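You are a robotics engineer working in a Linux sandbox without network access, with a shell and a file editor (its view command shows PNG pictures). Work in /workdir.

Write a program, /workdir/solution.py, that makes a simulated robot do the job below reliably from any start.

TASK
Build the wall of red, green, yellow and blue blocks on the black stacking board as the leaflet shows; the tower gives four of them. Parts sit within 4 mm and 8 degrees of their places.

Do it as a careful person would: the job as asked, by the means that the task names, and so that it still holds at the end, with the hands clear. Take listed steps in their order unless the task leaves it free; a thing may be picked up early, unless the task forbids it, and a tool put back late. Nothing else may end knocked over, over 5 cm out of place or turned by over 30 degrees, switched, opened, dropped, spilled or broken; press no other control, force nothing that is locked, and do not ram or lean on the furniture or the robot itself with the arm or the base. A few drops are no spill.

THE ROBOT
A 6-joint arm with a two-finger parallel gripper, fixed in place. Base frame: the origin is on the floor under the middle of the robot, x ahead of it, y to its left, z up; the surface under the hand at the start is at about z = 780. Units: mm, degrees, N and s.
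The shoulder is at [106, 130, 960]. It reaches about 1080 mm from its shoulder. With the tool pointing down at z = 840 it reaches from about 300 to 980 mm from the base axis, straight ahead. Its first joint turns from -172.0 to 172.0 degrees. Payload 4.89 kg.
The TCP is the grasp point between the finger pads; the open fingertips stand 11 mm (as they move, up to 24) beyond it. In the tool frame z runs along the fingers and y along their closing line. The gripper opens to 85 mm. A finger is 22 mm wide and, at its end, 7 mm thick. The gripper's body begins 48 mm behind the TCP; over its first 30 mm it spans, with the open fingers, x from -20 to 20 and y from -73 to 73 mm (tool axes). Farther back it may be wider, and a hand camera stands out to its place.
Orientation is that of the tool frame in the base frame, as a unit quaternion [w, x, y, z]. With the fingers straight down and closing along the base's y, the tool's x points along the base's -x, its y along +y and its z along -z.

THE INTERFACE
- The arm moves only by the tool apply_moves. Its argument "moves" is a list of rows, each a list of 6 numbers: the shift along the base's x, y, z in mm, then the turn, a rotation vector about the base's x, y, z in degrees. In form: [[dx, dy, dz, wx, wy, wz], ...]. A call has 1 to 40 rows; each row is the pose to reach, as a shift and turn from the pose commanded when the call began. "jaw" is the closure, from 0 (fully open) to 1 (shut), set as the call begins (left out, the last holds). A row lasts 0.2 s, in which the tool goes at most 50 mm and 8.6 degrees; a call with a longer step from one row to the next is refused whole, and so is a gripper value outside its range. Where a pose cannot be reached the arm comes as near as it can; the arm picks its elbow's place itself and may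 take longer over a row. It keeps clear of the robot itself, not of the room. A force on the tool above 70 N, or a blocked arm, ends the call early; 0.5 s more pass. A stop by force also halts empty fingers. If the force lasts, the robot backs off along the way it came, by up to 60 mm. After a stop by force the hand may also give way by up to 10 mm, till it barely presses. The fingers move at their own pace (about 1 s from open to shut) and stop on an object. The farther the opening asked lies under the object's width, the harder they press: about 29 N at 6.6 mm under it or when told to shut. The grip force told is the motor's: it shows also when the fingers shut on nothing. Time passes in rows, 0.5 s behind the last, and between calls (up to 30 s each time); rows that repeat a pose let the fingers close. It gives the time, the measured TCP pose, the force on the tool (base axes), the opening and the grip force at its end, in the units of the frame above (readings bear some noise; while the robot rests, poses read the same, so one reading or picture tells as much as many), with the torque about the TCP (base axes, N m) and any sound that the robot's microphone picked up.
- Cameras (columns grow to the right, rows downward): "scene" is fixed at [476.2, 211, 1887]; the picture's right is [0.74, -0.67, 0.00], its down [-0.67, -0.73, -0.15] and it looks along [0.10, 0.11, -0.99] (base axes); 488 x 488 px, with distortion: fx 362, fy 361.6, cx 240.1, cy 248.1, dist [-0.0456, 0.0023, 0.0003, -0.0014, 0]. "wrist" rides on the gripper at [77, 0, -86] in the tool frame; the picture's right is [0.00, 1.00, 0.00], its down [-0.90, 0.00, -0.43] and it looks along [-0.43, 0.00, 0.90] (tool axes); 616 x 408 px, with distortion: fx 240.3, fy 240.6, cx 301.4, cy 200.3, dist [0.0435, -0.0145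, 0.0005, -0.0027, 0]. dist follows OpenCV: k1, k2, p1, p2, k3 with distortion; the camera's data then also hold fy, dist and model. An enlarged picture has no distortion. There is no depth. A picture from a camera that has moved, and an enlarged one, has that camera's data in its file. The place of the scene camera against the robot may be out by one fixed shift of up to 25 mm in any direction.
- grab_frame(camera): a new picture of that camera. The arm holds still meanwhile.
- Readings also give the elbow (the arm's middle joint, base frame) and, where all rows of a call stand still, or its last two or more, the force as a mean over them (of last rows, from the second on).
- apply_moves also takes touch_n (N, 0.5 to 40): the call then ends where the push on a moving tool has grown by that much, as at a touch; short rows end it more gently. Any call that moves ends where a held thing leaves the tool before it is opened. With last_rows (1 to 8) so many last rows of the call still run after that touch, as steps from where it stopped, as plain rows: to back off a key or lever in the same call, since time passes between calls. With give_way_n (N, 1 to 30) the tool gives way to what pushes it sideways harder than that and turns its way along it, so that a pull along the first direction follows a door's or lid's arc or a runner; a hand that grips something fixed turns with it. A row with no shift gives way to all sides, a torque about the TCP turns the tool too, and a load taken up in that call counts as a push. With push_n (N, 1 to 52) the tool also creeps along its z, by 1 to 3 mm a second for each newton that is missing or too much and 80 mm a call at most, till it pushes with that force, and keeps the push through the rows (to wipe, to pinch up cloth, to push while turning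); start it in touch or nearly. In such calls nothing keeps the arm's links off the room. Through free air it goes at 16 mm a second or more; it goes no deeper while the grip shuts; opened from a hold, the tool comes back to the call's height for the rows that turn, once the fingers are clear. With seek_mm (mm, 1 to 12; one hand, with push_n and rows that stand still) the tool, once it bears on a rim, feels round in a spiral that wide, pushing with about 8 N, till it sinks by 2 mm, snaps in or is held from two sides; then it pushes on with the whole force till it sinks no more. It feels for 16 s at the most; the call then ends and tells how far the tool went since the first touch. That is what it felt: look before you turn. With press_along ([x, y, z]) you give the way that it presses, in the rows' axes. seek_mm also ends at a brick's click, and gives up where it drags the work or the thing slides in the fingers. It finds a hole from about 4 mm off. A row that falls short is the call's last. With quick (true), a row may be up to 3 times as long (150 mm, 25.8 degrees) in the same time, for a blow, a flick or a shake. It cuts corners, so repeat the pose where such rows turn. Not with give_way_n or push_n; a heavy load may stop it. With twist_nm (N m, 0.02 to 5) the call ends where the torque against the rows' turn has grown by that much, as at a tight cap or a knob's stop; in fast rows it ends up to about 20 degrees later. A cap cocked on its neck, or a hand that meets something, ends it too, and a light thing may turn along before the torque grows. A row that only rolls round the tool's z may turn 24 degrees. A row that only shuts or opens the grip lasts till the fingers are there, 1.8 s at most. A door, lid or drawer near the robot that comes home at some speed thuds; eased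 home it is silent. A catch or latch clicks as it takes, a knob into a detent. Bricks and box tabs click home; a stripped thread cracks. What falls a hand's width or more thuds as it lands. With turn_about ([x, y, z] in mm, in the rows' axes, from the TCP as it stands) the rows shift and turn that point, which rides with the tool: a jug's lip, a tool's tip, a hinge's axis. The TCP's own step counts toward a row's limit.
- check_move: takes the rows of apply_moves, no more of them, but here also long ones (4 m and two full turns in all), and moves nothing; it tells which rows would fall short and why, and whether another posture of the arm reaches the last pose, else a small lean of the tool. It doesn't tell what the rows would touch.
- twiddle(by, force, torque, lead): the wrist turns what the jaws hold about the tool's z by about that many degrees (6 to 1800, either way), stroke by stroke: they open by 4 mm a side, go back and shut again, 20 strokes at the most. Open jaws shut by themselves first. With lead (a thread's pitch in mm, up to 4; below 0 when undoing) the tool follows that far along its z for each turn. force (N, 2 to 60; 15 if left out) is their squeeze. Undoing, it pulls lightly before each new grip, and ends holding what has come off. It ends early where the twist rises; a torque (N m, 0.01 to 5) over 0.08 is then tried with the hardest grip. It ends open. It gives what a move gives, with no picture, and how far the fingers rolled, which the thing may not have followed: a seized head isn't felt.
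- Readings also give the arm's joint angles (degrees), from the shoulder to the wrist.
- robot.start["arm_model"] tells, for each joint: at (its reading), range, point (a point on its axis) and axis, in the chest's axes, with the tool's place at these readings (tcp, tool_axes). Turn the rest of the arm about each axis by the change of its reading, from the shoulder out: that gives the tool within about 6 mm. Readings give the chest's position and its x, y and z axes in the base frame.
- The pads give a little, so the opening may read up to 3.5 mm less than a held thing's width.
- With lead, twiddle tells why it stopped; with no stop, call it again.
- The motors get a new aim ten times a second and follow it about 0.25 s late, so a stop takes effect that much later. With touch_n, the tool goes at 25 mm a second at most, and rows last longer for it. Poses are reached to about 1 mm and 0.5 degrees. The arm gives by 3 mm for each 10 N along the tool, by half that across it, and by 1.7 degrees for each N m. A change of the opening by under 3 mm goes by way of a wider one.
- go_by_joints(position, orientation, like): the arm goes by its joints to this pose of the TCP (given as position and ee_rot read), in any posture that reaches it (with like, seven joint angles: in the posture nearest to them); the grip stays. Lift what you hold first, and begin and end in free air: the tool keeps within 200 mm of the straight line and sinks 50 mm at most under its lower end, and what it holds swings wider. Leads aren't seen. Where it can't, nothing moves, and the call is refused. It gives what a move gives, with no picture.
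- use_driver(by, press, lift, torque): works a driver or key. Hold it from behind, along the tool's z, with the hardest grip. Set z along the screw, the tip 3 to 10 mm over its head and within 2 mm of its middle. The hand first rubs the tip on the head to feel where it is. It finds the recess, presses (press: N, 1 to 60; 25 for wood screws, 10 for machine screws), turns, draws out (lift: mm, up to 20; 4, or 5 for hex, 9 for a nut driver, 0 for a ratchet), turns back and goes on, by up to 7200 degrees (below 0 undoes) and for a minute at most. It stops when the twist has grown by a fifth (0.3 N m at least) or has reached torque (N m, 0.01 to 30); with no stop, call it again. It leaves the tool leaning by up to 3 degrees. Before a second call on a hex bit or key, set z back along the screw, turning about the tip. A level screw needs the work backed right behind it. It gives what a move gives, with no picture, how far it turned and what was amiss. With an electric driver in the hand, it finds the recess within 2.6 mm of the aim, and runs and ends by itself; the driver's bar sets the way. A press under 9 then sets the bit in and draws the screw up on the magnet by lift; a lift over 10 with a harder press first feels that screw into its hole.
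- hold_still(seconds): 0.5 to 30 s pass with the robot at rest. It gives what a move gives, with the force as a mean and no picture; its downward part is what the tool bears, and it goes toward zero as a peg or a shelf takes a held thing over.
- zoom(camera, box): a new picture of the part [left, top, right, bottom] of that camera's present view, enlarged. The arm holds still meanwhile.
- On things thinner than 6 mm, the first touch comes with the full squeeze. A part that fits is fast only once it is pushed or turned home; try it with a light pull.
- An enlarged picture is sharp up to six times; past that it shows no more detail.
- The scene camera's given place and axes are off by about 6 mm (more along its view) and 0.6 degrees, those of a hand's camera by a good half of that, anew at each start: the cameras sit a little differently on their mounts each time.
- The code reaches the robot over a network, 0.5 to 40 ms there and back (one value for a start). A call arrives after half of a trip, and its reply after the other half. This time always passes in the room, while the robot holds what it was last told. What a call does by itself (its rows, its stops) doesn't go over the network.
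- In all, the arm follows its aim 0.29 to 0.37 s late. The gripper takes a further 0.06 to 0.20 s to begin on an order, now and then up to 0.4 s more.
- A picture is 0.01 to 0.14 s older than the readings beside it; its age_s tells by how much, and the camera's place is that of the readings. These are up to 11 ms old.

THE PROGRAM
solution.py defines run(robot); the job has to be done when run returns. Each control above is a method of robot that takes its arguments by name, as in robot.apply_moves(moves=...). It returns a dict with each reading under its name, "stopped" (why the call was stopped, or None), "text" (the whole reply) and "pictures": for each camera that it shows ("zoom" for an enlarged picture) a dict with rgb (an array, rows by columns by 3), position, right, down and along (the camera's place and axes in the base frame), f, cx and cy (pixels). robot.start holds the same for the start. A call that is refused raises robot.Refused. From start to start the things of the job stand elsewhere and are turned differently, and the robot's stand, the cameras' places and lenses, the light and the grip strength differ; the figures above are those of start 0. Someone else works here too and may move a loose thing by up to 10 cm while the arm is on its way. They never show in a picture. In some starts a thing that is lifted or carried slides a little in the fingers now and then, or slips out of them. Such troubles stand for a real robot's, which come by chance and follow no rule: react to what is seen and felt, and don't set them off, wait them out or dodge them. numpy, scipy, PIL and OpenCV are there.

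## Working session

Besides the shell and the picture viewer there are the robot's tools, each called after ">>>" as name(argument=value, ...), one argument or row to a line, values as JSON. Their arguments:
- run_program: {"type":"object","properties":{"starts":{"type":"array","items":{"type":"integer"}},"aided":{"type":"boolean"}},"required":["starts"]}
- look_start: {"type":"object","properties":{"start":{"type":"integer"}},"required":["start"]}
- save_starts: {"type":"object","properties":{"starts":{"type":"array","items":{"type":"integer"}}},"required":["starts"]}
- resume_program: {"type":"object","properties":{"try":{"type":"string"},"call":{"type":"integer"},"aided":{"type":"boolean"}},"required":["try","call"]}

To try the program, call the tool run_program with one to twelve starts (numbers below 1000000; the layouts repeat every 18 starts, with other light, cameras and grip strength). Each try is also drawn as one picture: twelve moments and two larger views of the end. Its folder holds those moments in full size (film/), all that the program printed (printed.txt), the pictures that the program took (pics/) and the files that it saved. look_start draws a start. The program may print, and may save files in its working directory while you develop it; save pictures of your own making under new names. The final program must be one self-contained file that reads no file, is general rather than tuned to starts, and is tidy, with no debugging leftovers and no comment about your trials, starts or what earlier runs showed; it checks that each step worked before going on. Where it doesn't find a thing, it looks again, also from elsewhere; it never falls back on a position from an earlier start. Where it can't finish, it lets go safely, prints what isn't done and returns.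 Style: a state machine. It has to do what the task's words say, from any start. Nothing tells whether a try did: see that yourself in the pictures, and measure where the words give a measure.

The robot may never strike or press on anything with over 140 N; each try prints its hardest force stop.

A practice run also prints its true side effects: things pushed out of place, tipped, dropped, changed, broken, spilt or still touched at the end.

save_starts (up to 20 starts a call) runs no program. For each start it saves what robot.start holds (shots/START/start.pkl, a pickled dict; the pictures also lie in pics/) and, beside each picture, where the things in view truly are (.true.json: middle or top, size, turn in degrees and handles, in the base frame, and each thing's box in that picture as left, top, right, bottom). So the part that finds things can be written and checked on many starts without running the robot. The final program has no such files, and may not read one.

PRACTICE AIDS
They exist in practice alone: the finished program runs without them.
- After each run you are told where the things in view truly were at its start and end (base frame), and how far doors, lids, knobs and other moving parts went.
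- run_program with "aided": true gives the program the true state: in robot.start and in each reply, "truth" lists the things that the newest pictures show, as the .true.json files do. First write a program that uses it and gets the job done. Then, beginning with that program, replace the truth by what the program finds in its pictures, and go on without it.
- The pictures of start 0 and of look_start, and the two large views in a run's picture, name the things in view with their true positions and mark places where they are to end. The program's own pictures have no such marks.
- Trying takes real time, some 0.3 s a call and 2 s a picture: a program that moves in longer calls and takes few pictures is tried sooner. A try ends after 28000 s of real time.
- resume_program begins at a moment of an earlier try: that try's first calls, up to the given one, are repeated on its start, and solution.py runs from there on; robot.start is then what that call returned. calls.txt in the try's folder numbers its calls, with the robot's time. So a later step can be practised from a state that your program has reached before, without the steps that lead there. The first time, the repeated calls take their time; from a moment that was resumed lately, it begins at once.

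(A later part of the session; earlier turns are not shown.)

```bash
cd /workdir && wc -l src/*.py && cat src/c_scene.py
```

```text
  179 src/a_geo.py
  394 src/b_vision.py
  263 src/c_scene.py
  218 src/d_arm.py
  385 src/e_job.py
  113 src/z_dev.py
 1552 total
# ---------------------------------------------------------------------------- finding blocks

class Block:
    """A cube on the table. The colour is None for one that is only known to bear another."""

    def __init__(self, colour, pose):
        self.colour, self.pose = colour, pose
        self.measured_in, self.measured_from = None, np.inf

    @property
    def box(self):
        return Box(self.pose, CUBE)

    def overlaps(self, other):
        return apart(self.pose.p, other.pose.p) < CUBE - 8 and abs(self.pose.p[2] - other.pose.p[2]) < CUBE - 12

    def rests_on(self, other):
        return apart(self.pose.p, other.pose.p) < CUBE and 20 < self.pose.p[2] - other.pose.p[2] < CUBE + 12


class Evidence:
    """What the pixels of a view say for (+1) or against (-1) a block of a colour; 0 where something may hide it."""
    GRID = np.array(list(itertools.product(np.linspace(-14, 14, 5), repeat=2)))
    FACES = np.vstack([np.insert(GRID, 0, CUBE / 2, 1), np.insert(GRID, 1, CUBE / 2, 1), np.insert(GRID, 2, CUBE / 2, 1)])

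    def __init__(self, view, screens):
        self.view, self.maps = view, {}
        self.open = 1 - view.behind_gripper
        coloured = np.max([view.colours[colour] for colour in (*WALL_COLOURS, "orange")], axis=0)
        self.blockless = ~view.burnt_out * (1 - cv2.dilate(coloured, np.ones((3, 3))))
        for box in screens:
            self.blank(self.blockless, box)

    def blank(self, image, box):
        pixels = self.view.project(box.corners())
        if self.view.inside(pixels, -400).all():
            cv2.fillConvexPoly(image, cv2.convexHull(np.rint(pixels).astype(np.int32)), 0)

    def explain(self, block):
        """Set aside the pixels that a known block fills."""
        self.blank(self.open, Box(block.pose, CUBE + 3))
        self.maps = {}

    def of(self, colour, blur=0):
        """A map with two layers: the evidence, and how much the pixel says either way."""
        if (colour, blur) not in self.maps:
            has = self.view.colours[colour]
            says = self.open * (has - np.minimum(self.blockless, 1 - has))
            self.maps[colour, blur] = cv2.blur(np.dstack([says, np.abs(says)]), (2 * blur + 1,) * 2)
        return self.maps[colour, blur]

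    def patches(self, colour):
        """The middles of the unexplained patches of a colour that are large enough to be part of a block."""
        _, _, stats, middles = cv2.connectedComponentsWithStats((self.of(colour)[..., 0] > 0.3).astype(np.uint8))
        for area, middle in sorted(zip(stats[1:, cv2.CC_STAT_AREA], map(tuple, middles[1:])), reverse=True):
            if area > 25 and area > 0.3 * (CUBE * self.view.scale(self.view.point_at(middle, TABLE_Z + CUBE))) ** 2:
                yield middle

    def weigh(self, colour, centres, yaws):
        """For upright cubes, sums over the pixels that they would fill: of the two layers, and of the pixels."""
        view = self.view
        if not view.inside(view.project(centres), -40).any():
            return np.zeros((3, len(centres)))
        axes = Rotation.from_euler("z", np.reshape(yaws, (-1, 1)), degrees=True).as_matrix()
        eye = np.einsum("ni,nij->nj", view.pose.p - centres, axes)
        pixels = view.project(centres[:, None] + (self.FACES * np.sign(eye)[:, None]) @ axes.transpose(0, 2, 1))
        scale = view.focal[0] / np.linalg.norm(eye, axis=1, keepdims=True)
        faces = np.maximum(np.abs(eye) - CUBE / 2, 0) * CUBE ** 2 * scale ** 3 / view.focal[0]
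        area = np.repeat(faces / len(self.GRID), len(self.GRID), axis=1) * view.inside(pixels)
        layers = view.sample(self.of(colour, int(round(3.5 * np.median(scale)))), pixels)
        return np.vstack([np.einsum("nk,nkl->ln", area, layers), area.sum(1)])


def support(evidences, colour, pose):
    """How far (-1 to 1) the views speak for a block of this colour at this pose; near 0 if it would be hidden."""
    gain, telling, area = sum(evidence.weigh(colour, pose.p[None], pose.yaw) for evidence in evidences)[:, 0]
    return gain / (max(telling, 0.3 * area) + 30)


class Scene:
    """What is known of the things on the table."""
    CLOSE = 300.0
    SPANS = (6, 6, 0, 0, 0, 12)  # how far from its noted pose a block's edges are looked for

    def __init__(self):
        self.board = self.tray = self.leaflet = None
        self.blocks = []
        self.wall = {}        # those of the blocks that sit in their slots,
        self.tolerance = 3.0  # and how far off they may seem to be

    def leaflet_boxes(self):
        if self.leaflet is None:
            return []
        face, (width, height) = self.leaflet @ Pose((0, 0, 0), turn(-LEAFLET_LEAN, 0, 0)), LEAFLET_SIZE
        return [Box.spanning(face, (-width / 2, -8, -8), (width / 2, LEAFLET_DEPTH, height + 8))]

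    def tray_boxes(self):
        if self.tray is None:
            return []
        x, y, z = TRAY_SIZE / (2, 2, 1)
        return [Box.spanning(self.tray, corner * np.array([side, side, 1]), (side * x, side * y, z))
                for corner in ((x - TRAY_WALL, -y, 0), (-x, y - TRAY_WALL, 0)) for side in (-1, 1)]

    def block_boxes(self, *without):
        return [block.box for block in self.blocks if block not in without]

    def obstacles(self, *without):
        board = [Box(self.board.shifted(-BOARD_SIZE[2] / 2 * UP), BOARD_SIZE)] if self.board else []
        return board + self.tray_boxes() + self.leaflet_boxes() + self.block_boxes(*without)

    def in_tray(self, points):
        if self.tray is None:
            return np.zeros(np.shape(points)[:-1], bool)
        return (np.abs(self.tray.local(points)[..., :2]) < TRAY_SIZE[:2] / 2).all(-1)

    def on_board(self, points):
        return (np.abs(self.board.local(points)[..., :2]) < BOARD_SIZE[:2] / 2).all(-1)

    def floor(self, points):
        """The height of what a lowest block at these places stands on."""
        in_line = (np.abs(self.board.local(points)[..., :2]) < (1.5 * POCKET_PITCH + 5, 5)).all(-1)
        return TABLE_Z + TRAY_FLOOR * self.in_tray(points) + BOARD_SIZE[2] * self.on_board(points) - POCKET_DEPTH * in_line

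    def level(self, block):
        return int(round((block.pose.p[2] - CUBE / 2 - self.floor(block.pose.p)) / CUBE))

    def uncovered(self, block):
        return not any(other.rests_on(block) for other in self.blocks)

    def slot_pose(self, slot):
        return self.board @ Pose((slot.x, 0, CUBE * (slot.row + 0.5) - POCKET_DEPTH))

    def move_board(self, pose):
        self.board = pose
        for slot, block in self.wall.items():
            block.pose = self.slot_pose(slot)

    def loose(self):
        return [block for block in self.blocks if block not in self.wall.values()]

    def strays(self):
        """The blocks on the board that aren't part of the wall."""
        return [block for block in self.loose() if self.on_board(block.pose.p)]

    def open_slots(self):
        """The empty slots of the lowest row that isn't complete."""
        empty = [slot for slot in SLOTS if slot not in self.wall]
        return [slot for slot in empty if slot.row == empty[0].row]

    def sits(self, slot, view):
        """Whether a view has nothing against a slot's block being well in its place."""
        block = self.wall[slot]
        fit = fit_cube([view], slot.colour, block.pose, self.SPANS, self.obstacles(block))
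        tolerance = self.tolerance if slot.row else 5.0  # a block that is down in its pocket can't be off
        return fit.samples < 40 or (fit.quality > 0.6 and apart(fit.pose.p, block.pose.p) < tolerance
                                    and angle_between(fit.pose, block.pose) < 2 * tolerance)

    def check_wall(self, view):
        """Strike out of the wall the blocks that aren't in their places, and those that they bear."""
        for slot in SLOTS:
            bearers = [other for other in SLOTS if other.row == slot.row - 1 and abs(other.x - slot.x) < CUBE]
            if slot in self.wall and not (all(other in self.wall for other in bearers) and self.sits(slot, view)):
                print(f"the {slot.colour} block of row {slot.row + 1} has to be set anew")
                del self.wall[slot]
                self.tolerance = min(4.0, self.tolerance + 0.4)

    def may_stand(self, colour, place, level):
        if colour not in WALL_COLOURS:
            return level == 0 and self.in_tray(place)
        foot = np.array([place[0], place[1], TABLE_Z + 1])
        return (apart(place, (0, 0)) < 1080 and apart(place, self.board.p) < 700
                and all(box.distance(point) > 0 for box in self.leaflet_boxes() for point in (place, foot)))

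    def best_cube(self, evidences, colour, place, level):
        """The block near a place and at a level that explains most, and how much that is."""
        yaw = 0.0
        for offsets, turns in ((range(-18, 19, 6), range(0, 90, 18)), (range(-4, 5, 2), range(-12, 13, 6))):
            tries = np.array(list(itertools.product(offsets, offsets, [0], turns))) + (*place, yaw)
            tries[:, 2] = self.floor(tries[:, :3]) + CUBE * (level + 0.5)
            gains = sum(evidence.weigh(colour, tries[:, :3], tries[:, 3])[0] for evidence in evidences)
            *place, yaw = tries[gains.argmax()]
        return Block(colour, level_pose(place, yaw)), gains.max()

    def block_at(self, evidences, colour, view, pixel, centre, radius):
        """The block that explains a patch of colour round a pixel, or None.

        One that would stand on nothing known must show a clear outline.
        """
        places = {level: view.point_at(pixel, TABLE_Z + CUBE * (level + 0.6)) for level in range(5)}
        places = {level: place for level, place in places.items() if self.may_stand(colour, place, level)}
        if not any(apart(place, centre) < radius for place in places.values()):
            return None
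        cubes = [self.best_cube(evidences, colour, place, level) for level, place in places.items()]
        most, best, found = max(gain for _, gain in cubes), 0.0, None
        for block, gain in cubes:
            share = support(evidences, colour, block.pose) if gain > 0.7 * most else 0.0
            if share < 0.2 or any(block.overlaps(other) for other in self.blocks if other.colour):
                continue
            fit = self.measure(block, [evidence.view for evidence in evidences])
            borne = self.level(block) == 0 or any(block.rests_on(other) for other in self.blocks)
            score = gain / most + fit.quality + 0.1 * borne
            if score > best and (block.measured_in or borne and share > 0.4):
                best, found = score, block
        return found

    def add(self, block):
        """Note a block, and that others must bear it if it is up high."""
        self.blocks = [other for other in self.blocks if not block.overlaps(other)] + [block]
        if self.level(block) > 0 and not any(block.rests_on(other) for other in self.blocks):
            self.add(Block(None, block.pose.shifted(-CUBE * UP)))

    def forget(self, block):
        """Drop a block that isn't there, with those that were only thought to bear it."""
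        self.blocks.remove(block)
        for other in [other for other in self.blocks if not other.colour and block.rests_on(other)]:
            self.forget(other)

    def measure(self, block, views):
        """Refine a block's pose by its edges, unless it has been measured better before; returns the fit."""
        others = [other for other in self.blocks if other is block or other.overlaps(block)]
        fit = fit_cube(views, block.colour, block.pose, self.SPANS, self.obstacles(*others))
        distance = min(np.linalg.norm(view.pose.p - block.pose.p) for view in views)
        if fit.quality > 0.72 and fit.samples >= 40:
            if distance < max(self.CLOSE, block.measured_from) or apart(fit.pose.p, block.pose.p) > 4:
                block.pose, block.measured_in, block.measured_from = fit.pose, views[-1], distance
        return fit

    def shows_colour(self, block, view):
        return support([Evidence(view, self.tray_boxes())], block.colour, block.pose) > -0.3

    def still_there(self, block, evidences):
        """Clear edges confirm a block; the want of its colour, or of its edges from close by, rules it out."""
        views = [evidence.view for evidence in evidences]
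        fit = self.measure(block, views)
        if fit.quality > 0.8 and fit.samples >= 60:
            return True
        close = np.linalg.norm(views[-1].pose.p - block.pose.p) < self.CLOSE
        return (support(evidences, block.colour, block.pose) > -0.4
                and (fit.quality > 0.6 or fit.samples < 48 or not close))

    @staticmethod
    def account_for(blocks, evidences):
        """Set aside the pixels of these blocks, from the top down; those without a colour get the one they show."""
        for block in sorted(blocks, key=lambda block: (not block.colour, -block.pose.p[2])):
            block.colour = block.colour or next((c for c in WALL_COLOURS if support(evidences, c, block.pose) > 0.4), None)
            for evidence in evidences if block.colour else ():
                evidence.explain(block)

    def update(self, views, centre, radius):
        """Check the known blocks near a place against the views, and add those that are new."""
        evidences = [Evidence(view, self.tray_boxes()) for view in views]
        for block in sorted(self.loose(), key=lambda block: -block.pose.p[2]):
            if block.colour and apart(block.pose.p, centre) < radius and not self.still_there(block, evidences):
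                self.forget(block)
        self.account_for(self.blocks, evidences)
        for colour, evidence in itertools.product(("blue", "red", "green", "yellow", "orange", "white"), evidences):
            tried, pixels = set(), evidence.patches(colour)
            while pixel := next((pixel for pixel in pixels if pixel not in tried), None):
                tried.add(pixel)
                if block := self.block_at(evidences, colour, evidence.view, pixel, centre, radius):
                    self.add(block)
                    self.account_for(self.blocks[self.blocks.index(block):], evidences)
                    pixels = evidence.patches(colour)
```

```bash
cd /workdir && cat src/a_geo.py src/b_vision.py
```

```text
"""Build the leaflet's wall of nine blocks on the stacking board.

A state machine surveys the table with the hand camera, calibrates that camera on the board and
then fetches and sets one block after the other, row by row. Each block is measured before it is
gripped, in the fingers, and again in the wall. Units are mm, degrees and N.
"""
import itertools
from collections import namedtuple
from enum import Enum, auto

import cv2
import numpy as np
from scipy.spatial.transform import Rotation

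# ---------------------------------------------------------------------------- the things

TABLE_Z = 780.0
CUBE = 35.0
CUBE_ROUNDING = 1.8
BOARD_SIZE = np.array([230.0, 90.0, 18.0])
STRIPE_SIZE, STRIPE_MIDDLE = (210.3, 8.2), np.array([0.0, -35.0, 0.8])
POCKET_PITCH, POCKET_DEPTH = 50.4, 8.0
TRAY_SIZE, TRAY_WALL, TRAY_FLOOR = np.array([230.0, 150.0, 26.0]), 7.0, 5.0

# The leaflet's rows from the bottom up, each from left to right with the white stripe in front.
WALL = (("green", "yellow", "blue", "red"), ("red", "green", "yellow"), ("blue", "red"))
WALL_COLOURS = ("red", "green", "yellow", "blue")
Slot = namedtuple("Slot", "row x colour")
SLOTS = [Slot(row, (i - (len(colours) - 1) / 2) * POCKET_PITCH, colour)
         for row, colours in enumerate(WALL) for i, colour in enumerate(colours)]

# The leaflet's size and lean, and a sketch of its print (# ink, . paper, - some of both) to find it by.
LEAFLET_SIZE, LEAFLET_LEAN, LEAFLET_DEPTH = (420.0, 297.0), 27.0, 193.0
LEAFLET_PRINT = """
.--.---.---....---------....
.........---------------..-.
.-......----#-#-###----#--#.
...............----------...
...............--------.....
..-........###--------###-..
.-####---.-######-------#...
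.--######--#######----##---.
......---..---####----#-##-.
...............------...--..
.....--.--......------.----.
.-...##-#-.......-----.----.
.............-..............
............####............
...####-...#####-..########-
...####-..-######-.########-
...---#...-#######-########-
.-##----......--#-.--------.
-#######-...................
---------....---------------
""".split()

UP = np.array([0.0, 0.0, 1.0])
POINTING_DOWN = np.diag([-1.0, 1.0, -1.0])


# ---------------------------------------------------------------------------- geometry

def turn(*rotation_vector):
    return Rotation.from_rotvec(np.array(rotation_vector, float), degrees=True).as_matrix()


def rotation_vector(matrix):
    return Rotation.from_matrix(matrix).as_rotvec(degrees=True)


def wrap(angle, period=360.0):
    return (angle + period / 2) % period - period / 2


def unit(vector):
    return vector / np.linalg.norm(vector, axis=-1, keepdims=True)


def apart(a, b):
    """The level distance between two points."""
    return float(np.hypot(a[0] - b[0], a[1] - b[1]))


class Pose:
    """A position p and a rotation matrix R."""

    def __init__(self, p, R=np.eye(3)):
        self.p, self.R = np.array(p, float), np.array(R, float)

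    def __matmul__(self, other):
        return Pose(self.world(other.p), self.R @ other.R)

    def inverse(self):
        return Pose(-self.R.T @ self.p, self.R.T)

    def world(self, points):
        return np.asarray(points) @ self.R.T + self.p

    def local(self, points):
        return (np.asarray(points) - self.p) @ self.R

    def shifted(self, shift):
        return Pose(self.p + shift, self.R)

    def nudged(self, change):
        """This pose after a shift and a turn in its own axes."""
        return self @ Pose(change[:3], turn(*change[3:]))

    @property
    def yaw(self):
        return float(np.degrees(np.arctan2(self.R[1, 0] - self.R[0, 1], self.R[0, 0] + self.R[1, 1])))

    @property
    def tilt(self):
        return float(np.degrees(np.arccos(min(1.0, self.R[2, 2]))))


def angle_between(a, b):
    return float(np.linalg.norm(rotation_vector(a.R @ b.R.T)))


def level_pose(point, yaw):
    return Pose(point, turn(0, 0, yaw))


def tool_pose(point, yaw, lean=0.0):
    """The tool pointing down, turned by yaw and leaned about its closing line."""
    return Pose(point, turn(0, 0, yaw) @ POINTING_DOWN @ turn(0, lean, 0))


class Box:
    SIGNS = np.array(list(itertools.product((-1, 1), repeat=3)))

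    def __init__(self, pose, size):
        self.pose, self.half = pose, np.ones(3) * size / 2

    @classmethod
    def spanning(cls, frame, corner, opposite):
        corner, opposite = np.array(corner, float), np.array(opposite, float)
        return cls(frame @ Pose((corner + opposite) / 2), np.abs(corner - opposite))

    def corners(self):
        return self.pose.world(self.SIGNS * self.half)

    def surface(self, spacing):
        """Points spread over the faces."""
        axes = [np.linspace(-h, h, int(np.ceil(2 * h / spacing)) + 1) for h in self.half]
        grid = np.stack(np.meshgrid(*axes), -1).reshape(-1, 3)
        return self.pose.world(grid[np.isclose(np.abs(grid), self.half).any(1)])

    def distance(self, points):
        """The distance of points from the box; below zero inside."""
        beyond = np.abs(self.pose.local(points)) - self.half
        return np.linalg.norm(np.maximum(beyond, 0), axis=-1) + np.minimum(beyond.max(-1), 0)

    def hides(self, eye, points, margin=0.0):
        """Whether the box, grown by margin, stands between the eye and each of the points."""
        origin = self.pose.local(eye)
        ray = self.pose.local(points) - origin + 1e-9
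        a, b = (-self.half - margin - origin) / ray, (self.half + margin - origin) / ray
        enters, leaves = np.minimum(a, b).max(-1), np.maximum(a, b).min(-1)
        return (enters < leaves) & (enters < 1) & (leaves > 0)


def fingertip(opening):
    """How far the fingertips stand beyond the TCP at this opening."""
    link = 57.0
    return 24.3 - link + np.sqrt(link ** 2 - (opening / 2 - 5.5) ** 2)


def gripper_boxes(tool, opening):
    """The gripper's body and, for each finger, its tip, pad, knuckle and links."""
    tip, pad = fingertip(opening), opening / 2
    boxes = [Box.spanning(tool, (-30, -40, -130), (30, 40, -60))]
    for side in (-1, 1):
        for width, inner, outer, start, end in ((11, pad, pad + 7.5, 0, 12), (11, pad, pad + 13, 12, 38),
                                                (15, pad + 2, pad + 31, 38, 58), (20, pad, 73, 58, 100)):
            boxes.append(Box.spanning(tool, (-width, side * inner, tip - end), (width, side * outer, tip - start)))
    return boxes
# ---------------------------------------------------------------------------- pictures

def ramp(value, middle, width):
    return np.clip((value - middle) / width + 0.5, 0, 1)


def camera_axes(picture):
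    return Rotation.from_matrix(np.column_stack([picture[a] for a in ("right", "down", "along")])).as_matrix()


def read_pose(reading):
    w, x, y, z = reading["ee_rot"]
    return Pose(reading["position"], Rotation.from_quat([x, y, z, w]).as_matrix())


class Camera:
    """The hand camera: its mount on the tool and its white balance."""
    TABLE_COLOUR = np.array([160, 138, 114]) / 255

    def __init__(self, start):
        picture = start["pictures"]["wrist"]
        self.given_mount = read_pose(start).inverse() @ Pose(picture["position"], camera_axes(picture))
        self.mount = self.given_mount
        self.gains = np.full(3, 1 / 255)

    def balance(self, pictures):
        """Set the gains so that the table, which fills most of these pictures, gets its usual colour."""
        rgb = np.vstack([p["rgb"][:len(p["rgb"]) // 2].reshape(-1, 3) for p in pictures]) + 1.0
        warm = (rgb[:, 0] > 1.12 * rgb[:, 2]) & (rgb[:, 0] > rgb[:, 1]) & (rgb[:, 0] < 2 * rgb[:, 2])
        self.gains = self.TABLE_COLOUR / np.median(rgb[warm] if warm.mean() > 0.1 else rgb, axis=0)

    def balanced(self, raw):
        """A picture in the usual colours. Red clips first on wood, so there it is restored from the green."""
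        rgb = (raw * self.gains).astype(np.float32)
        rgb[..., 0] = np.maximum(rgb[..., 0], 1.17 * rgb[..., 1] * (raw[..., 0] > 248))
        return rgb


class View:
    """A picture of the hand camera, with the place that it was taken from."""

    def __init__(self, camera, picture, reading, held=None):
        self.camera = camera
        self.tool = Pose(reading["position"], camera_axes(picture) @ camera.given_mount.R.T)
        self.gripper = gripper_boxes(self.tool, reading["gripper_width"])
        if held:
            self.gripper.append(Box(self.tool @ held, CUBE + 4))
        self.rgb = camera.balanced(picture["rgb"])
        self.burnt_out = picture["rgb"][..., :2].min(-1) > 248
        self.height, self.width = self.rgb.shape[:2]
        self.focal = np.array([picture["f"], picture.get("fy", picture["f"])])
        self.centre = np.array([picture["cx"], picture["cy"]])
        self.dist = np.array(picture.get("dist", np.zeros(5)), float)
        self.colours = self.classify()
        self.tones = np.log(self.rgb + 0.08)
        self.coarse_rays = self.rays(np.stack(np.meshgrid(np.arange(1, self.width, 3.0),
                                                          np.arange(1, self.height, 3.0)), -1))
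        self.behind_gripper = self.covered(self.gripper, 2.0)

    @property
    def pose(self):
        return self.tool @ self.camera.mount

    def classify(self):
        """For each block colour a map of how surely (0 to 1) a pixel has it."""
        hue, saturation, value = cv2.split(cv2.cvtColor(cv2.GaussianBlur(self.rgb, (0, 0), 0.7), cv2.COLOR_RGB2HSV))
        chroma = saturation * value

        def hues(low, high, blend):
            return ramp(-np.abs(wrap(hue - (low + high) / 2)), (low - high) / 2, blend) * ramp(chroma, 0.035, 0.02)

        return {
            "red": hues(-25, 15, 4) * ramp(saturation, 0.34, 0.1),
            "orange": hues(16, 28, 3) * ramp(saturation, 0.58, 0.1) * ramp(value, 0.3, 0.1),
            "yellow": hues(32, 68, 3) * ramp(saturation, np.interp(hue, (36, 39, 46), (0.84, 0.62, 0.42)), 0.1),
            "green": hues(68, 145, 8) * ramp(saturation, 0.14, 0.06),
            "blue": hues(214, 262, 8) * np.maximum(ramp(chroma, 0.075, 0.03), ramp(saturation, 0.42, 0.1)),
            "white": ramp(-saturation, -0.31, 0.06) * ramp(value, 0.2, 0.1),
        }

    def project(self, points, pose=None):
        """The pixels of points; far outside the picture for those that are out of sight."""
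        local = (pose or self.pose).local(points)
        xy = local[..., :2] / np.maximum(local[..., 2:], 1e-3)
        x, y = xy[..., 0], xy[..., 1]
        k1, k2, p1, p2, k3 = self.dist
        r2 = np.minimum(x * x + y * y, 3.0)
        bend = np.stack([2 * p1 * x * y + p2 * (r2 + 2 * x * x), p1 * (r2 + 2 * y * y) + 2 * p2 * x * y], -1)
        xy = xy * (1 + r2 * (k1 + r2 * (k2 + r2 * k3)))[..., None] + bend * (r2 < 3.0)[..., None]
        return np.clip(xy * self.focal + self.centre, -1e4, 1e4)

    def rays(self, pixels):
        """The directions of pixels in the camera's axes."""
        normal = (np.asarray(pixels, float) - self.centre) / self.focal
        xy = cv2.undistortPoints(normal.reshape(-1, 1, 2), np.eye(3), self.dist).reshape(normal.shape)
        return np.concatenate([xy, np.ones_like(xy[..., :1])], -1)

    def point_at(self, pixel, z):
        """The point at height z that a pixel shows."""
        ray = self.pose.R @ self.rays(pixel)
        return self.pose.p + ray * (z - self.pose.p[2]) / min(ray[2], -1e-3)

    def scale(self, points):
        """Pixels per mm at these points."""
        return self.focal[0] / np.maximum(self.pose.local(points)[..., 2], 50)

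    def inside(self, pixels, border=2):
        return ((pixels > border) & (pixels < np.array([self.width, self.height]) - 1 - border)).all(-1)

    def sees(self, points, screens=()):
        """Whether points are in the picture, and behind neither the gripper nor one of the screens."""
        seen = self.inside(self.project(points))
        for box in (*self.gripper, *screens):
            seen &= ~box.hides(self.pose.p, points, 1.5)
        return seen

    def covered(self, boxes, margin):
        """The mask of the pixels that look at one of the boxes."""
        far = self.pose.world(self.coarse_rays * 3000)
        mask = np.zeros(far.shape[:2], np.uint8)
        for box in boxes:
            mask |= box.hides(self.pose.p, far, margin)
        return np.kron(mask, np.ones((3, 3), np.uint8))[np.ix_(
            np.minimum(np.arange(self.height), 3 * len(mask) - 1),
            np.minimum(np.arange(self.width), 3 * mask.shape[1] - 1))].astype(np.float32)

    @staticmethod
    def sample(image, pixels):
        """The image's values at a two-dimensional array of pixels."""
        return cv2.remap(image, pixels.astype(np.float32), None, cv2.INTER_LINEAR, borderMode=cv2.BORDER_REPLICATE)


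# ---------------------------------------------------------------------------- finding patterns

def match_pattern(views, feature, pattern, centre, radius, yaws, step, faint):
    """Slide and turn a pattern over the table till it agrees best with a feature of the views.

    The pattern maps levels of the feature to the points that have them; their z are heights in the base frame.
    A match counts for less where the feature's contrast is not well above faint.
    Yields the correlation, the place and the yaw of the best matches, each well away from those before it.
    """
    points = np.vstack(list(pattern.values()))
    sizes = np.array([len(part) for part in pattern.values()])
    kinds, levels = np.repeat(np.arange(len(sizes)), sizes), np.array(list(pattern), np.float32)[:, None, None]
    rim = int(np.hypot(points[:, 0], points[:, 1]).max() / step) + 2
    n = 2 * int(radius / step) + 1
    axis = step * (np.arange(n + 2 * rim) - (n // 2 + rim))
    x, y = np.meshgrid(centre[0] + axis, centre[1] + axis, indexing="ij")
    layers = {z: np.zeros((3, *x.shape), np.float32) for z in set(points[:, 2])}
    for view in views:
        image = feature(view)
        for z, layer in layers.items():
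            pixels = view.project(np.stack([x, y, np.full_like(x, z)], -1))
            seen = view.inside(pixels) & (view.sample(view.behind_gripper, pixels) < 0.01)
            value = view.sample(image, pixels)
            layer += np.stack([seen, seen * value, seen * value ** 2])
    scores, turns = np.zeros((2, n, n))
    for yaw in yaws:
        cells = np.rint(points @ turn(0, 0, yaw).T / step).astype(int) + rim
        sums = np.zeros((len(sizes), 3, n, n), np.float32)
        for kind, (i, j, _), z in zip(kinds, cells, points[:, 2]):
            sums[kind] += layers[z][:, i:i + n, j:j + n]
        counts, (count, total, squares) = sums[:, 0], sums.sum(0) + 1e-3
        centred = levels - (levels * counts).sum(0) / count
        variation = np.maximum(squares - total ** 2 / count, 0) + faint ** 2 * count
        in_sight = np.minimum(1, (counts / sizes[:, None, None]).min(0) / 0.6)
        score = in_sight * (centred * sums[:, 1]).sum(0) / np.sqrt(((centred ** 2 * counts).sum(0) + 1e-3) * variation)
        turns[score > scores] = yaw
        scores = np.maximum(scores, score)
    places = np.stack([x, y], -1)[rim:-rim, rim:-rim]
    for _ in range(8):
        best = np.unravel_index(scores.argmax(), scores.shape)
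        yield scores[best], places[best], turns[best]
        scores[np.linalg.norm(places - places[best], axis=-1) < 60] = 0


def find_patterns(views, feature, pattern, centre, radius, yaws, step, faint):
    """A coarse and then a fine search; yields the level poses of the good matches, at the centre's height."""
    for score, place, yaw in match_pattern(views, feature, pattern, centre, radius, yaws, step, faint):
        if score > 0.5:
            fine_yaws = yaw + (yaws[1] - yaws[0]) * np.linspace(-1, 1, 9)
            _, place, yaw = next(match_pattern(views, feature, pattern, place, 2 * step, fine_yaws, step / 4, faint))
            yield level_pose([*place, centre[2]], yaw)


def outline(length, width, z, spacing):
    """Points round a level rectangle."""
    xs = np.linspace(-length / 2, length / 2, int(length / spacing) + 2)
    ys = np.linspace(-width / 2, width / 2, int(width / spacing) + 2)
    return np.array([(x, y, z) for x in xs for y in ys if x in xs[[0, -1]] or y in ys[[0, -1]]])


def find_leaflet(views, centre, facing):
    """The pose of the middle of the leaflet's foot, or None."""
    cell = LEAFLET_SIZE[0] / len(LEAFLET_PRINT[0])
    slope = turn(-LEAFLET_LEAN, 0, 0) @ UP
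    pattern = {level: [((column + 0.5) * cell - LEAFLET_SIZE[0] / 2, 0, TABLE_Z) + (row + 0.5) * cell * slope
                       for row, line in enumerate(LEAFLET_PRINT[::-1])
                       for column, found in enumerate(line) if found == mark] for level, mark in enumerate("#.")}

    def paper(view):
        return cv2.GaussianBlur(np.log(view.rgb.min(-1) + 0.1), (0, 0), 1.5)

    yaws = facing + np.arange(-80, 81, 5.0)
    return next(find_patterns(views, paper, pattern, (*centre[:2], TABLE_Z), 600, yaws, 12.0, 0.01), None)


def find_board(views, centre, radius, screens):
    """The pose of the middle of the board's top, or None. A match must also show the board's edges."""
    z = TABLE_Z + BOARD_SIZE[2]
    stripe = [(x, STRIPE_MIDDLE[1], z) for x in np.linspace(-100, 100, 30)]
    black = [(x, y, z) for x in np.linspace(-105, 105, 15) for y in (-25, 0, 25, 39) if y < 30 or abs(x) > 50]
    pattern = {0.0: black, 0.9: outline(250, 110, z, 10), 1.0: stripe}

    def bright_or_warm(view):
        return view.rgb[..., 1] + np.clip(view.rgb[..., 0] - view.rgb[..., 2], 0, 0.15)

    for rough in find_patterns(views, bright_or_warm, pattern, (*centre[:2], z), radius, np.arange(0, 360, 3.0), 3.0, 0.1):
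        rim = rough.world(outline(250, 110, 0, 20))
        fit = fit_board([max(views, key=lambda view: view.sees(rim).mean() + 0.1 * view.scale(rough.p))], rough, screens)
        if fit.quality > 0.6 and fit.samples >= 80:
            return fit.pose
    return None


def find_tray(views, centre, radius):
    """The pose of the middle of the tray's foot, or None."""
    length, width, z = TRAY_SIZE + TABLE_Z * UP
    wood = np.vstack([outline(length - TRAY_WALL, width - TRAY_WALL, z, 16), outline(length - 70, width - 70, z, 30)])
    pattern = {0.0: outline(length + 10, width + 10, z, 16), 1.0: wood}

    def warm(view):
        return np.clip(view.rgb[..., 0] - view.rgb[..., 2], 0.16, 0.3)

    return next(find_patterns(views, warm, pattern, (*centre[:2], TABLE_Z), radius, np.arange(0, 180, 3.0), 4.0, 0.01), None)


# ---------------------------------------------------------------------------- fitting edges

# Samples on a model's edge. Going outward across it a feature drops; with any_contrast, other changes count too.
Edge = namedtuple("Edge", "points tangent outward feature any_contrast")
Fit = namedtuple("Fit", "pose mount quality samples")


def straight_edge(middle, half, count, outward, feature, any_contrast=False):
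    return Edge(middle + np.linspace(-1, 1, count)[:, None] * half, unit(half), outward, feature, any_contrast)


def cube_edges(colour):
    """The model of a cube: the rounded edges that an eye sees, of its outline and between its faces."""
    def edges(view, eye):
        for along, a, b in np.eye(3)[[[0, 1, 2], [1, 2, 0], [2, 0, 1]]]:
            for out_a, out_b in itertools.product((-a, a), (-b, b)):
                axis = (out_a + out_b) * (CUBE / 2 - CUBE_ROUNDING)
                sight = unit(eye - axis - along * (eye @ along))
                if max(sight @ out_a, sight @ out_b) <= 0:
                    continue
                outward = np.cross(along, sight) * np.sign(np.cross(along, sight) @ axis + 1e-9)
                inner = min(sight @ out_a, sight @ out_b) > 0.1
                yield straight_edge(axis + CUBE_ROUNDING * (unit(axis) if inner else outward), along * (CUBE / 2 - 3.5),
                                    12, outward, None if inner else 0.4 * view.colours[colour], True)
    return edges


def board_edges(view, eye):
    """The model of the board: its stripe, and those edges of its top whose side is turned away."""
    bright = view.tones[..., 0]
    for (across, along), sign in itertools.product(((0, 1), (1, 0)), (-1, 1)):
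        outward, tangent = sign * np.eye(3)[across], np.eye(3)[along]
        yield straight_edge(STRIPE_MIDDLE + outward * STRIPE_SIZE[across] / 2,
                            tangent * (STRIPE_SIZE[along] / 2 - 2.5), (30, 5)[along], outward, bright)
        if eye @ outward < BOARD_SIZE[across] / 2:
            yield straight_edge(outward * BOARD_SIZE[across] / 2, tangent * (BOARD_SIZE[along] / 2 - 5),
                                (24, 16)[along], outward, -bright)


class Crossing:
    """Search lines across one edge of a model in a view, and how strong a step lies at each offset along them.

    Offsets are counted in half pixels, or in larger steps where the picture is enlarged.
    """

    def __init__(self, view, edge, seen, pose, eye, reach):
        self.view, self.points = view, edge.points[seen]
        self.pixels, ahead, outside = (view.project(pose.world(self.points + shift), eye)
                                       for shift in (0, edge.tangent, edge.outward))
        normals = unit(ahead - self.pixels + 1e-9) @ [[0, 1], [-1, 0]]
        scale = view.scale(pose.world(self.points)).mean()
        self.step = max(0.5, 0.2 * scale)
        self.normals = normals * np.sign((normals * (outside - self.pixels)).sum(1))[:, None]
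        self.reach = max(3, round(reach * scale / self.step))
        line = self.along(np.arange(-self.reach - 4, self.reach + 5))
        self.strength = np.zeros((len(line), 2 * self.reach + 1))
        if edge.feature is not None:
            self.strength += self.drop(view.sample(edge.feature, line))
        if edge.any_contrast:
            contrast = np.linalg.norm(self.drop(view.sample(view.tones, line)), axis=-1)
            self.strength += 0.6 * contrast / (contrast + 0.15)

    def along(self, offsets):
        return self.pixels[:, None] + self.step * offsets[..., None] * self.normals[:, None]

    @staticmethod
    def drop(profile):
        return sum(profile[:, 4 - k:-4 - k] - profile[:, 4 + k:profile.shape[1] - 4 + k] for k in (1, 2, 3, 4)) / 4

    def offsets(self, pose, eye):
        """Where the edge crosses the lines if the model and the camera have these poses."""
        return ((self.view.project(pose.world(self.points), eye) - self.pixels) * self.normals).sum(1) / self.step

    def peaks(self):
        """For each line the offset of the strongest step, and whether it is a clear one."""
        offsets = np.arange(-self.reach, self.reach + 1)
        best = (self.strength * (1 - 0.2 * (offsets / self.reach) ** 2)).argmax(1)
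        found = offsets[best].astype(float)
        for _ in range(2):
            rgb = self.view.sample(self.view.rgb, self.along(found[:, None] + np.arange(-4, 5)))
            contrast = rgb[:, 0] - rgb[:, -1]
            share = np.einsum("nkc,nc->nk", rgb - rgb[:, -1:], contrast) / ((contrast ** 2).sum(1)[:, None] + 1e-6)
            found += np.clip(share.clip(0, 1).sum(1) - 4.5, -1, 1)
        return found, self.strength[np.arange(len(best)), best] > 0.3


def crossings(views, model, pose, mount, reach, screens):
    """The crossings of all edges of a model that are in sight. With screens None, nothing can hide it."""
    found = []
    for view in views:
        eye = view.tool @ mount
        for edge in model(view, pose.local(eye.p)):
            points = pose.world(edge.points)
            seen = view.inside(view.project(points, eye), 6) & (screens is None or view.sees(points, screens))
            if seen.any():
                found.append(Crossing(view, edge, seen, pose, eye, reach))
    return found


def search_edges(views, model, pose, spans, screens):
    """Try a grid of shifts and turns, up to these spans along the model's axes; returns the pose that fits best."""
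    mount = views[0].camera.mount
    basis = np.diag(np.array(spans, float))[np.array(spans) > 0]
    grid = np.array(list(itertools.product(np.linspace(-1, 1, 17), repeat=len(basis))))
    score = -4.0 * (grid ** 2).sum(1)
    for crossing in crossings(views, model, pose, mount, 1.5 * max(spans[:3]), screens):
        slopes = np.array([10 * crossing.offsets(pose.nudged(change / 10), crossing.view.pose) for change in basis])
        cells = np.clip(np.rint(grid @ slopes).astype(int) + crossing.reach, 0, 2 * crossing.reach)
        score += crossing.strength[np.arange(len(crossing.points)), cells].sum(1)
    return pose.nudged(grid[score.argmax()] @ basis)


def fit_edges(views, model, pose, freedom, reach, screens, mount_freedom=(0,) * 6):
    """Move a model from a pose till its edges lie on those in the views.

    freedom tells how far it may plausibly shift and turn along each of its own axes, mount_freedom the same
    for the camera's mount, and reach how far off the edges may be at first. The quality of the fit is the
    share of the edge samples in sight that were found where they belong.
    """
    mount = views[0].camera.mount
    sigma = np.array([*freedom, *mount_freedom], float)
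    basis = np.diag(sigma)[sigma > 0]
    state = np.zeros(len(basis))

    def placed(values):
        change = values @ basis
        return pose.nudged(change[:6]), mount.nudged(change[6:])

    def misfit(values):
        now, now_mount = placed(values)
        return (np.concatenate([line.offsets(now, line.view.tool @ now_mount) for line in lines]) - targets) / 1.6

    while reach > 0.5:
        lines = crossings(views, model, *placed(state), reach, screens)
        if not lines:
            return Fit(pose, mount, 0.0, 0)
        targets, usable = map(np.concatenate, zip(*(line.peaks() for line in lines)))
        slopes = np.column_stack([(misfit(state + step) - misfit(state)) / 1e-3 for step in 1e-3 * np.eye(len(state))])
        for softness in (max(1.0, reach), max(1.0, reach / 2), 1.0, 1.0):
            errors = misfit(state)
            weighted = slopes.T * usable / (1 + (errors / softness) ** 2)
            state = state - np.linalg.solve(weighted @ slopes + np.eye(len(state)), weighted @ errors + state)
        reach /= 2
    return Fit(*placed(state), float((usable & (np.abs(misfit(state)) < 1.5)).mean()), len(usable))


def fit_cube(views, colour, pose, spans, screens):
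    """Find a cube's edges within these spans of a pose."""
    model = cube_edges(colour)
    return fit_edges(views, model, search_edges(views, model, pose, spans, screens), np.array(spans) / 3, 1.5, screens)


def fit_board(views, rough, screens, mount_freedom=(0,) * 6):
    """The best of the fits that start from places round a rough pose of the board."""
    starts = [rough @ Pose((x, y, 0)) for x, y in itertools.product((0, -6, 6, -12, 12), repeat=2)]
    return max((fit_edges(views, board_edges, start, (20, 20, 0, 0, 0, 5), 10, screens, mount_freedom)
                for start in starts), key=lambda fit: fit.quality)
```

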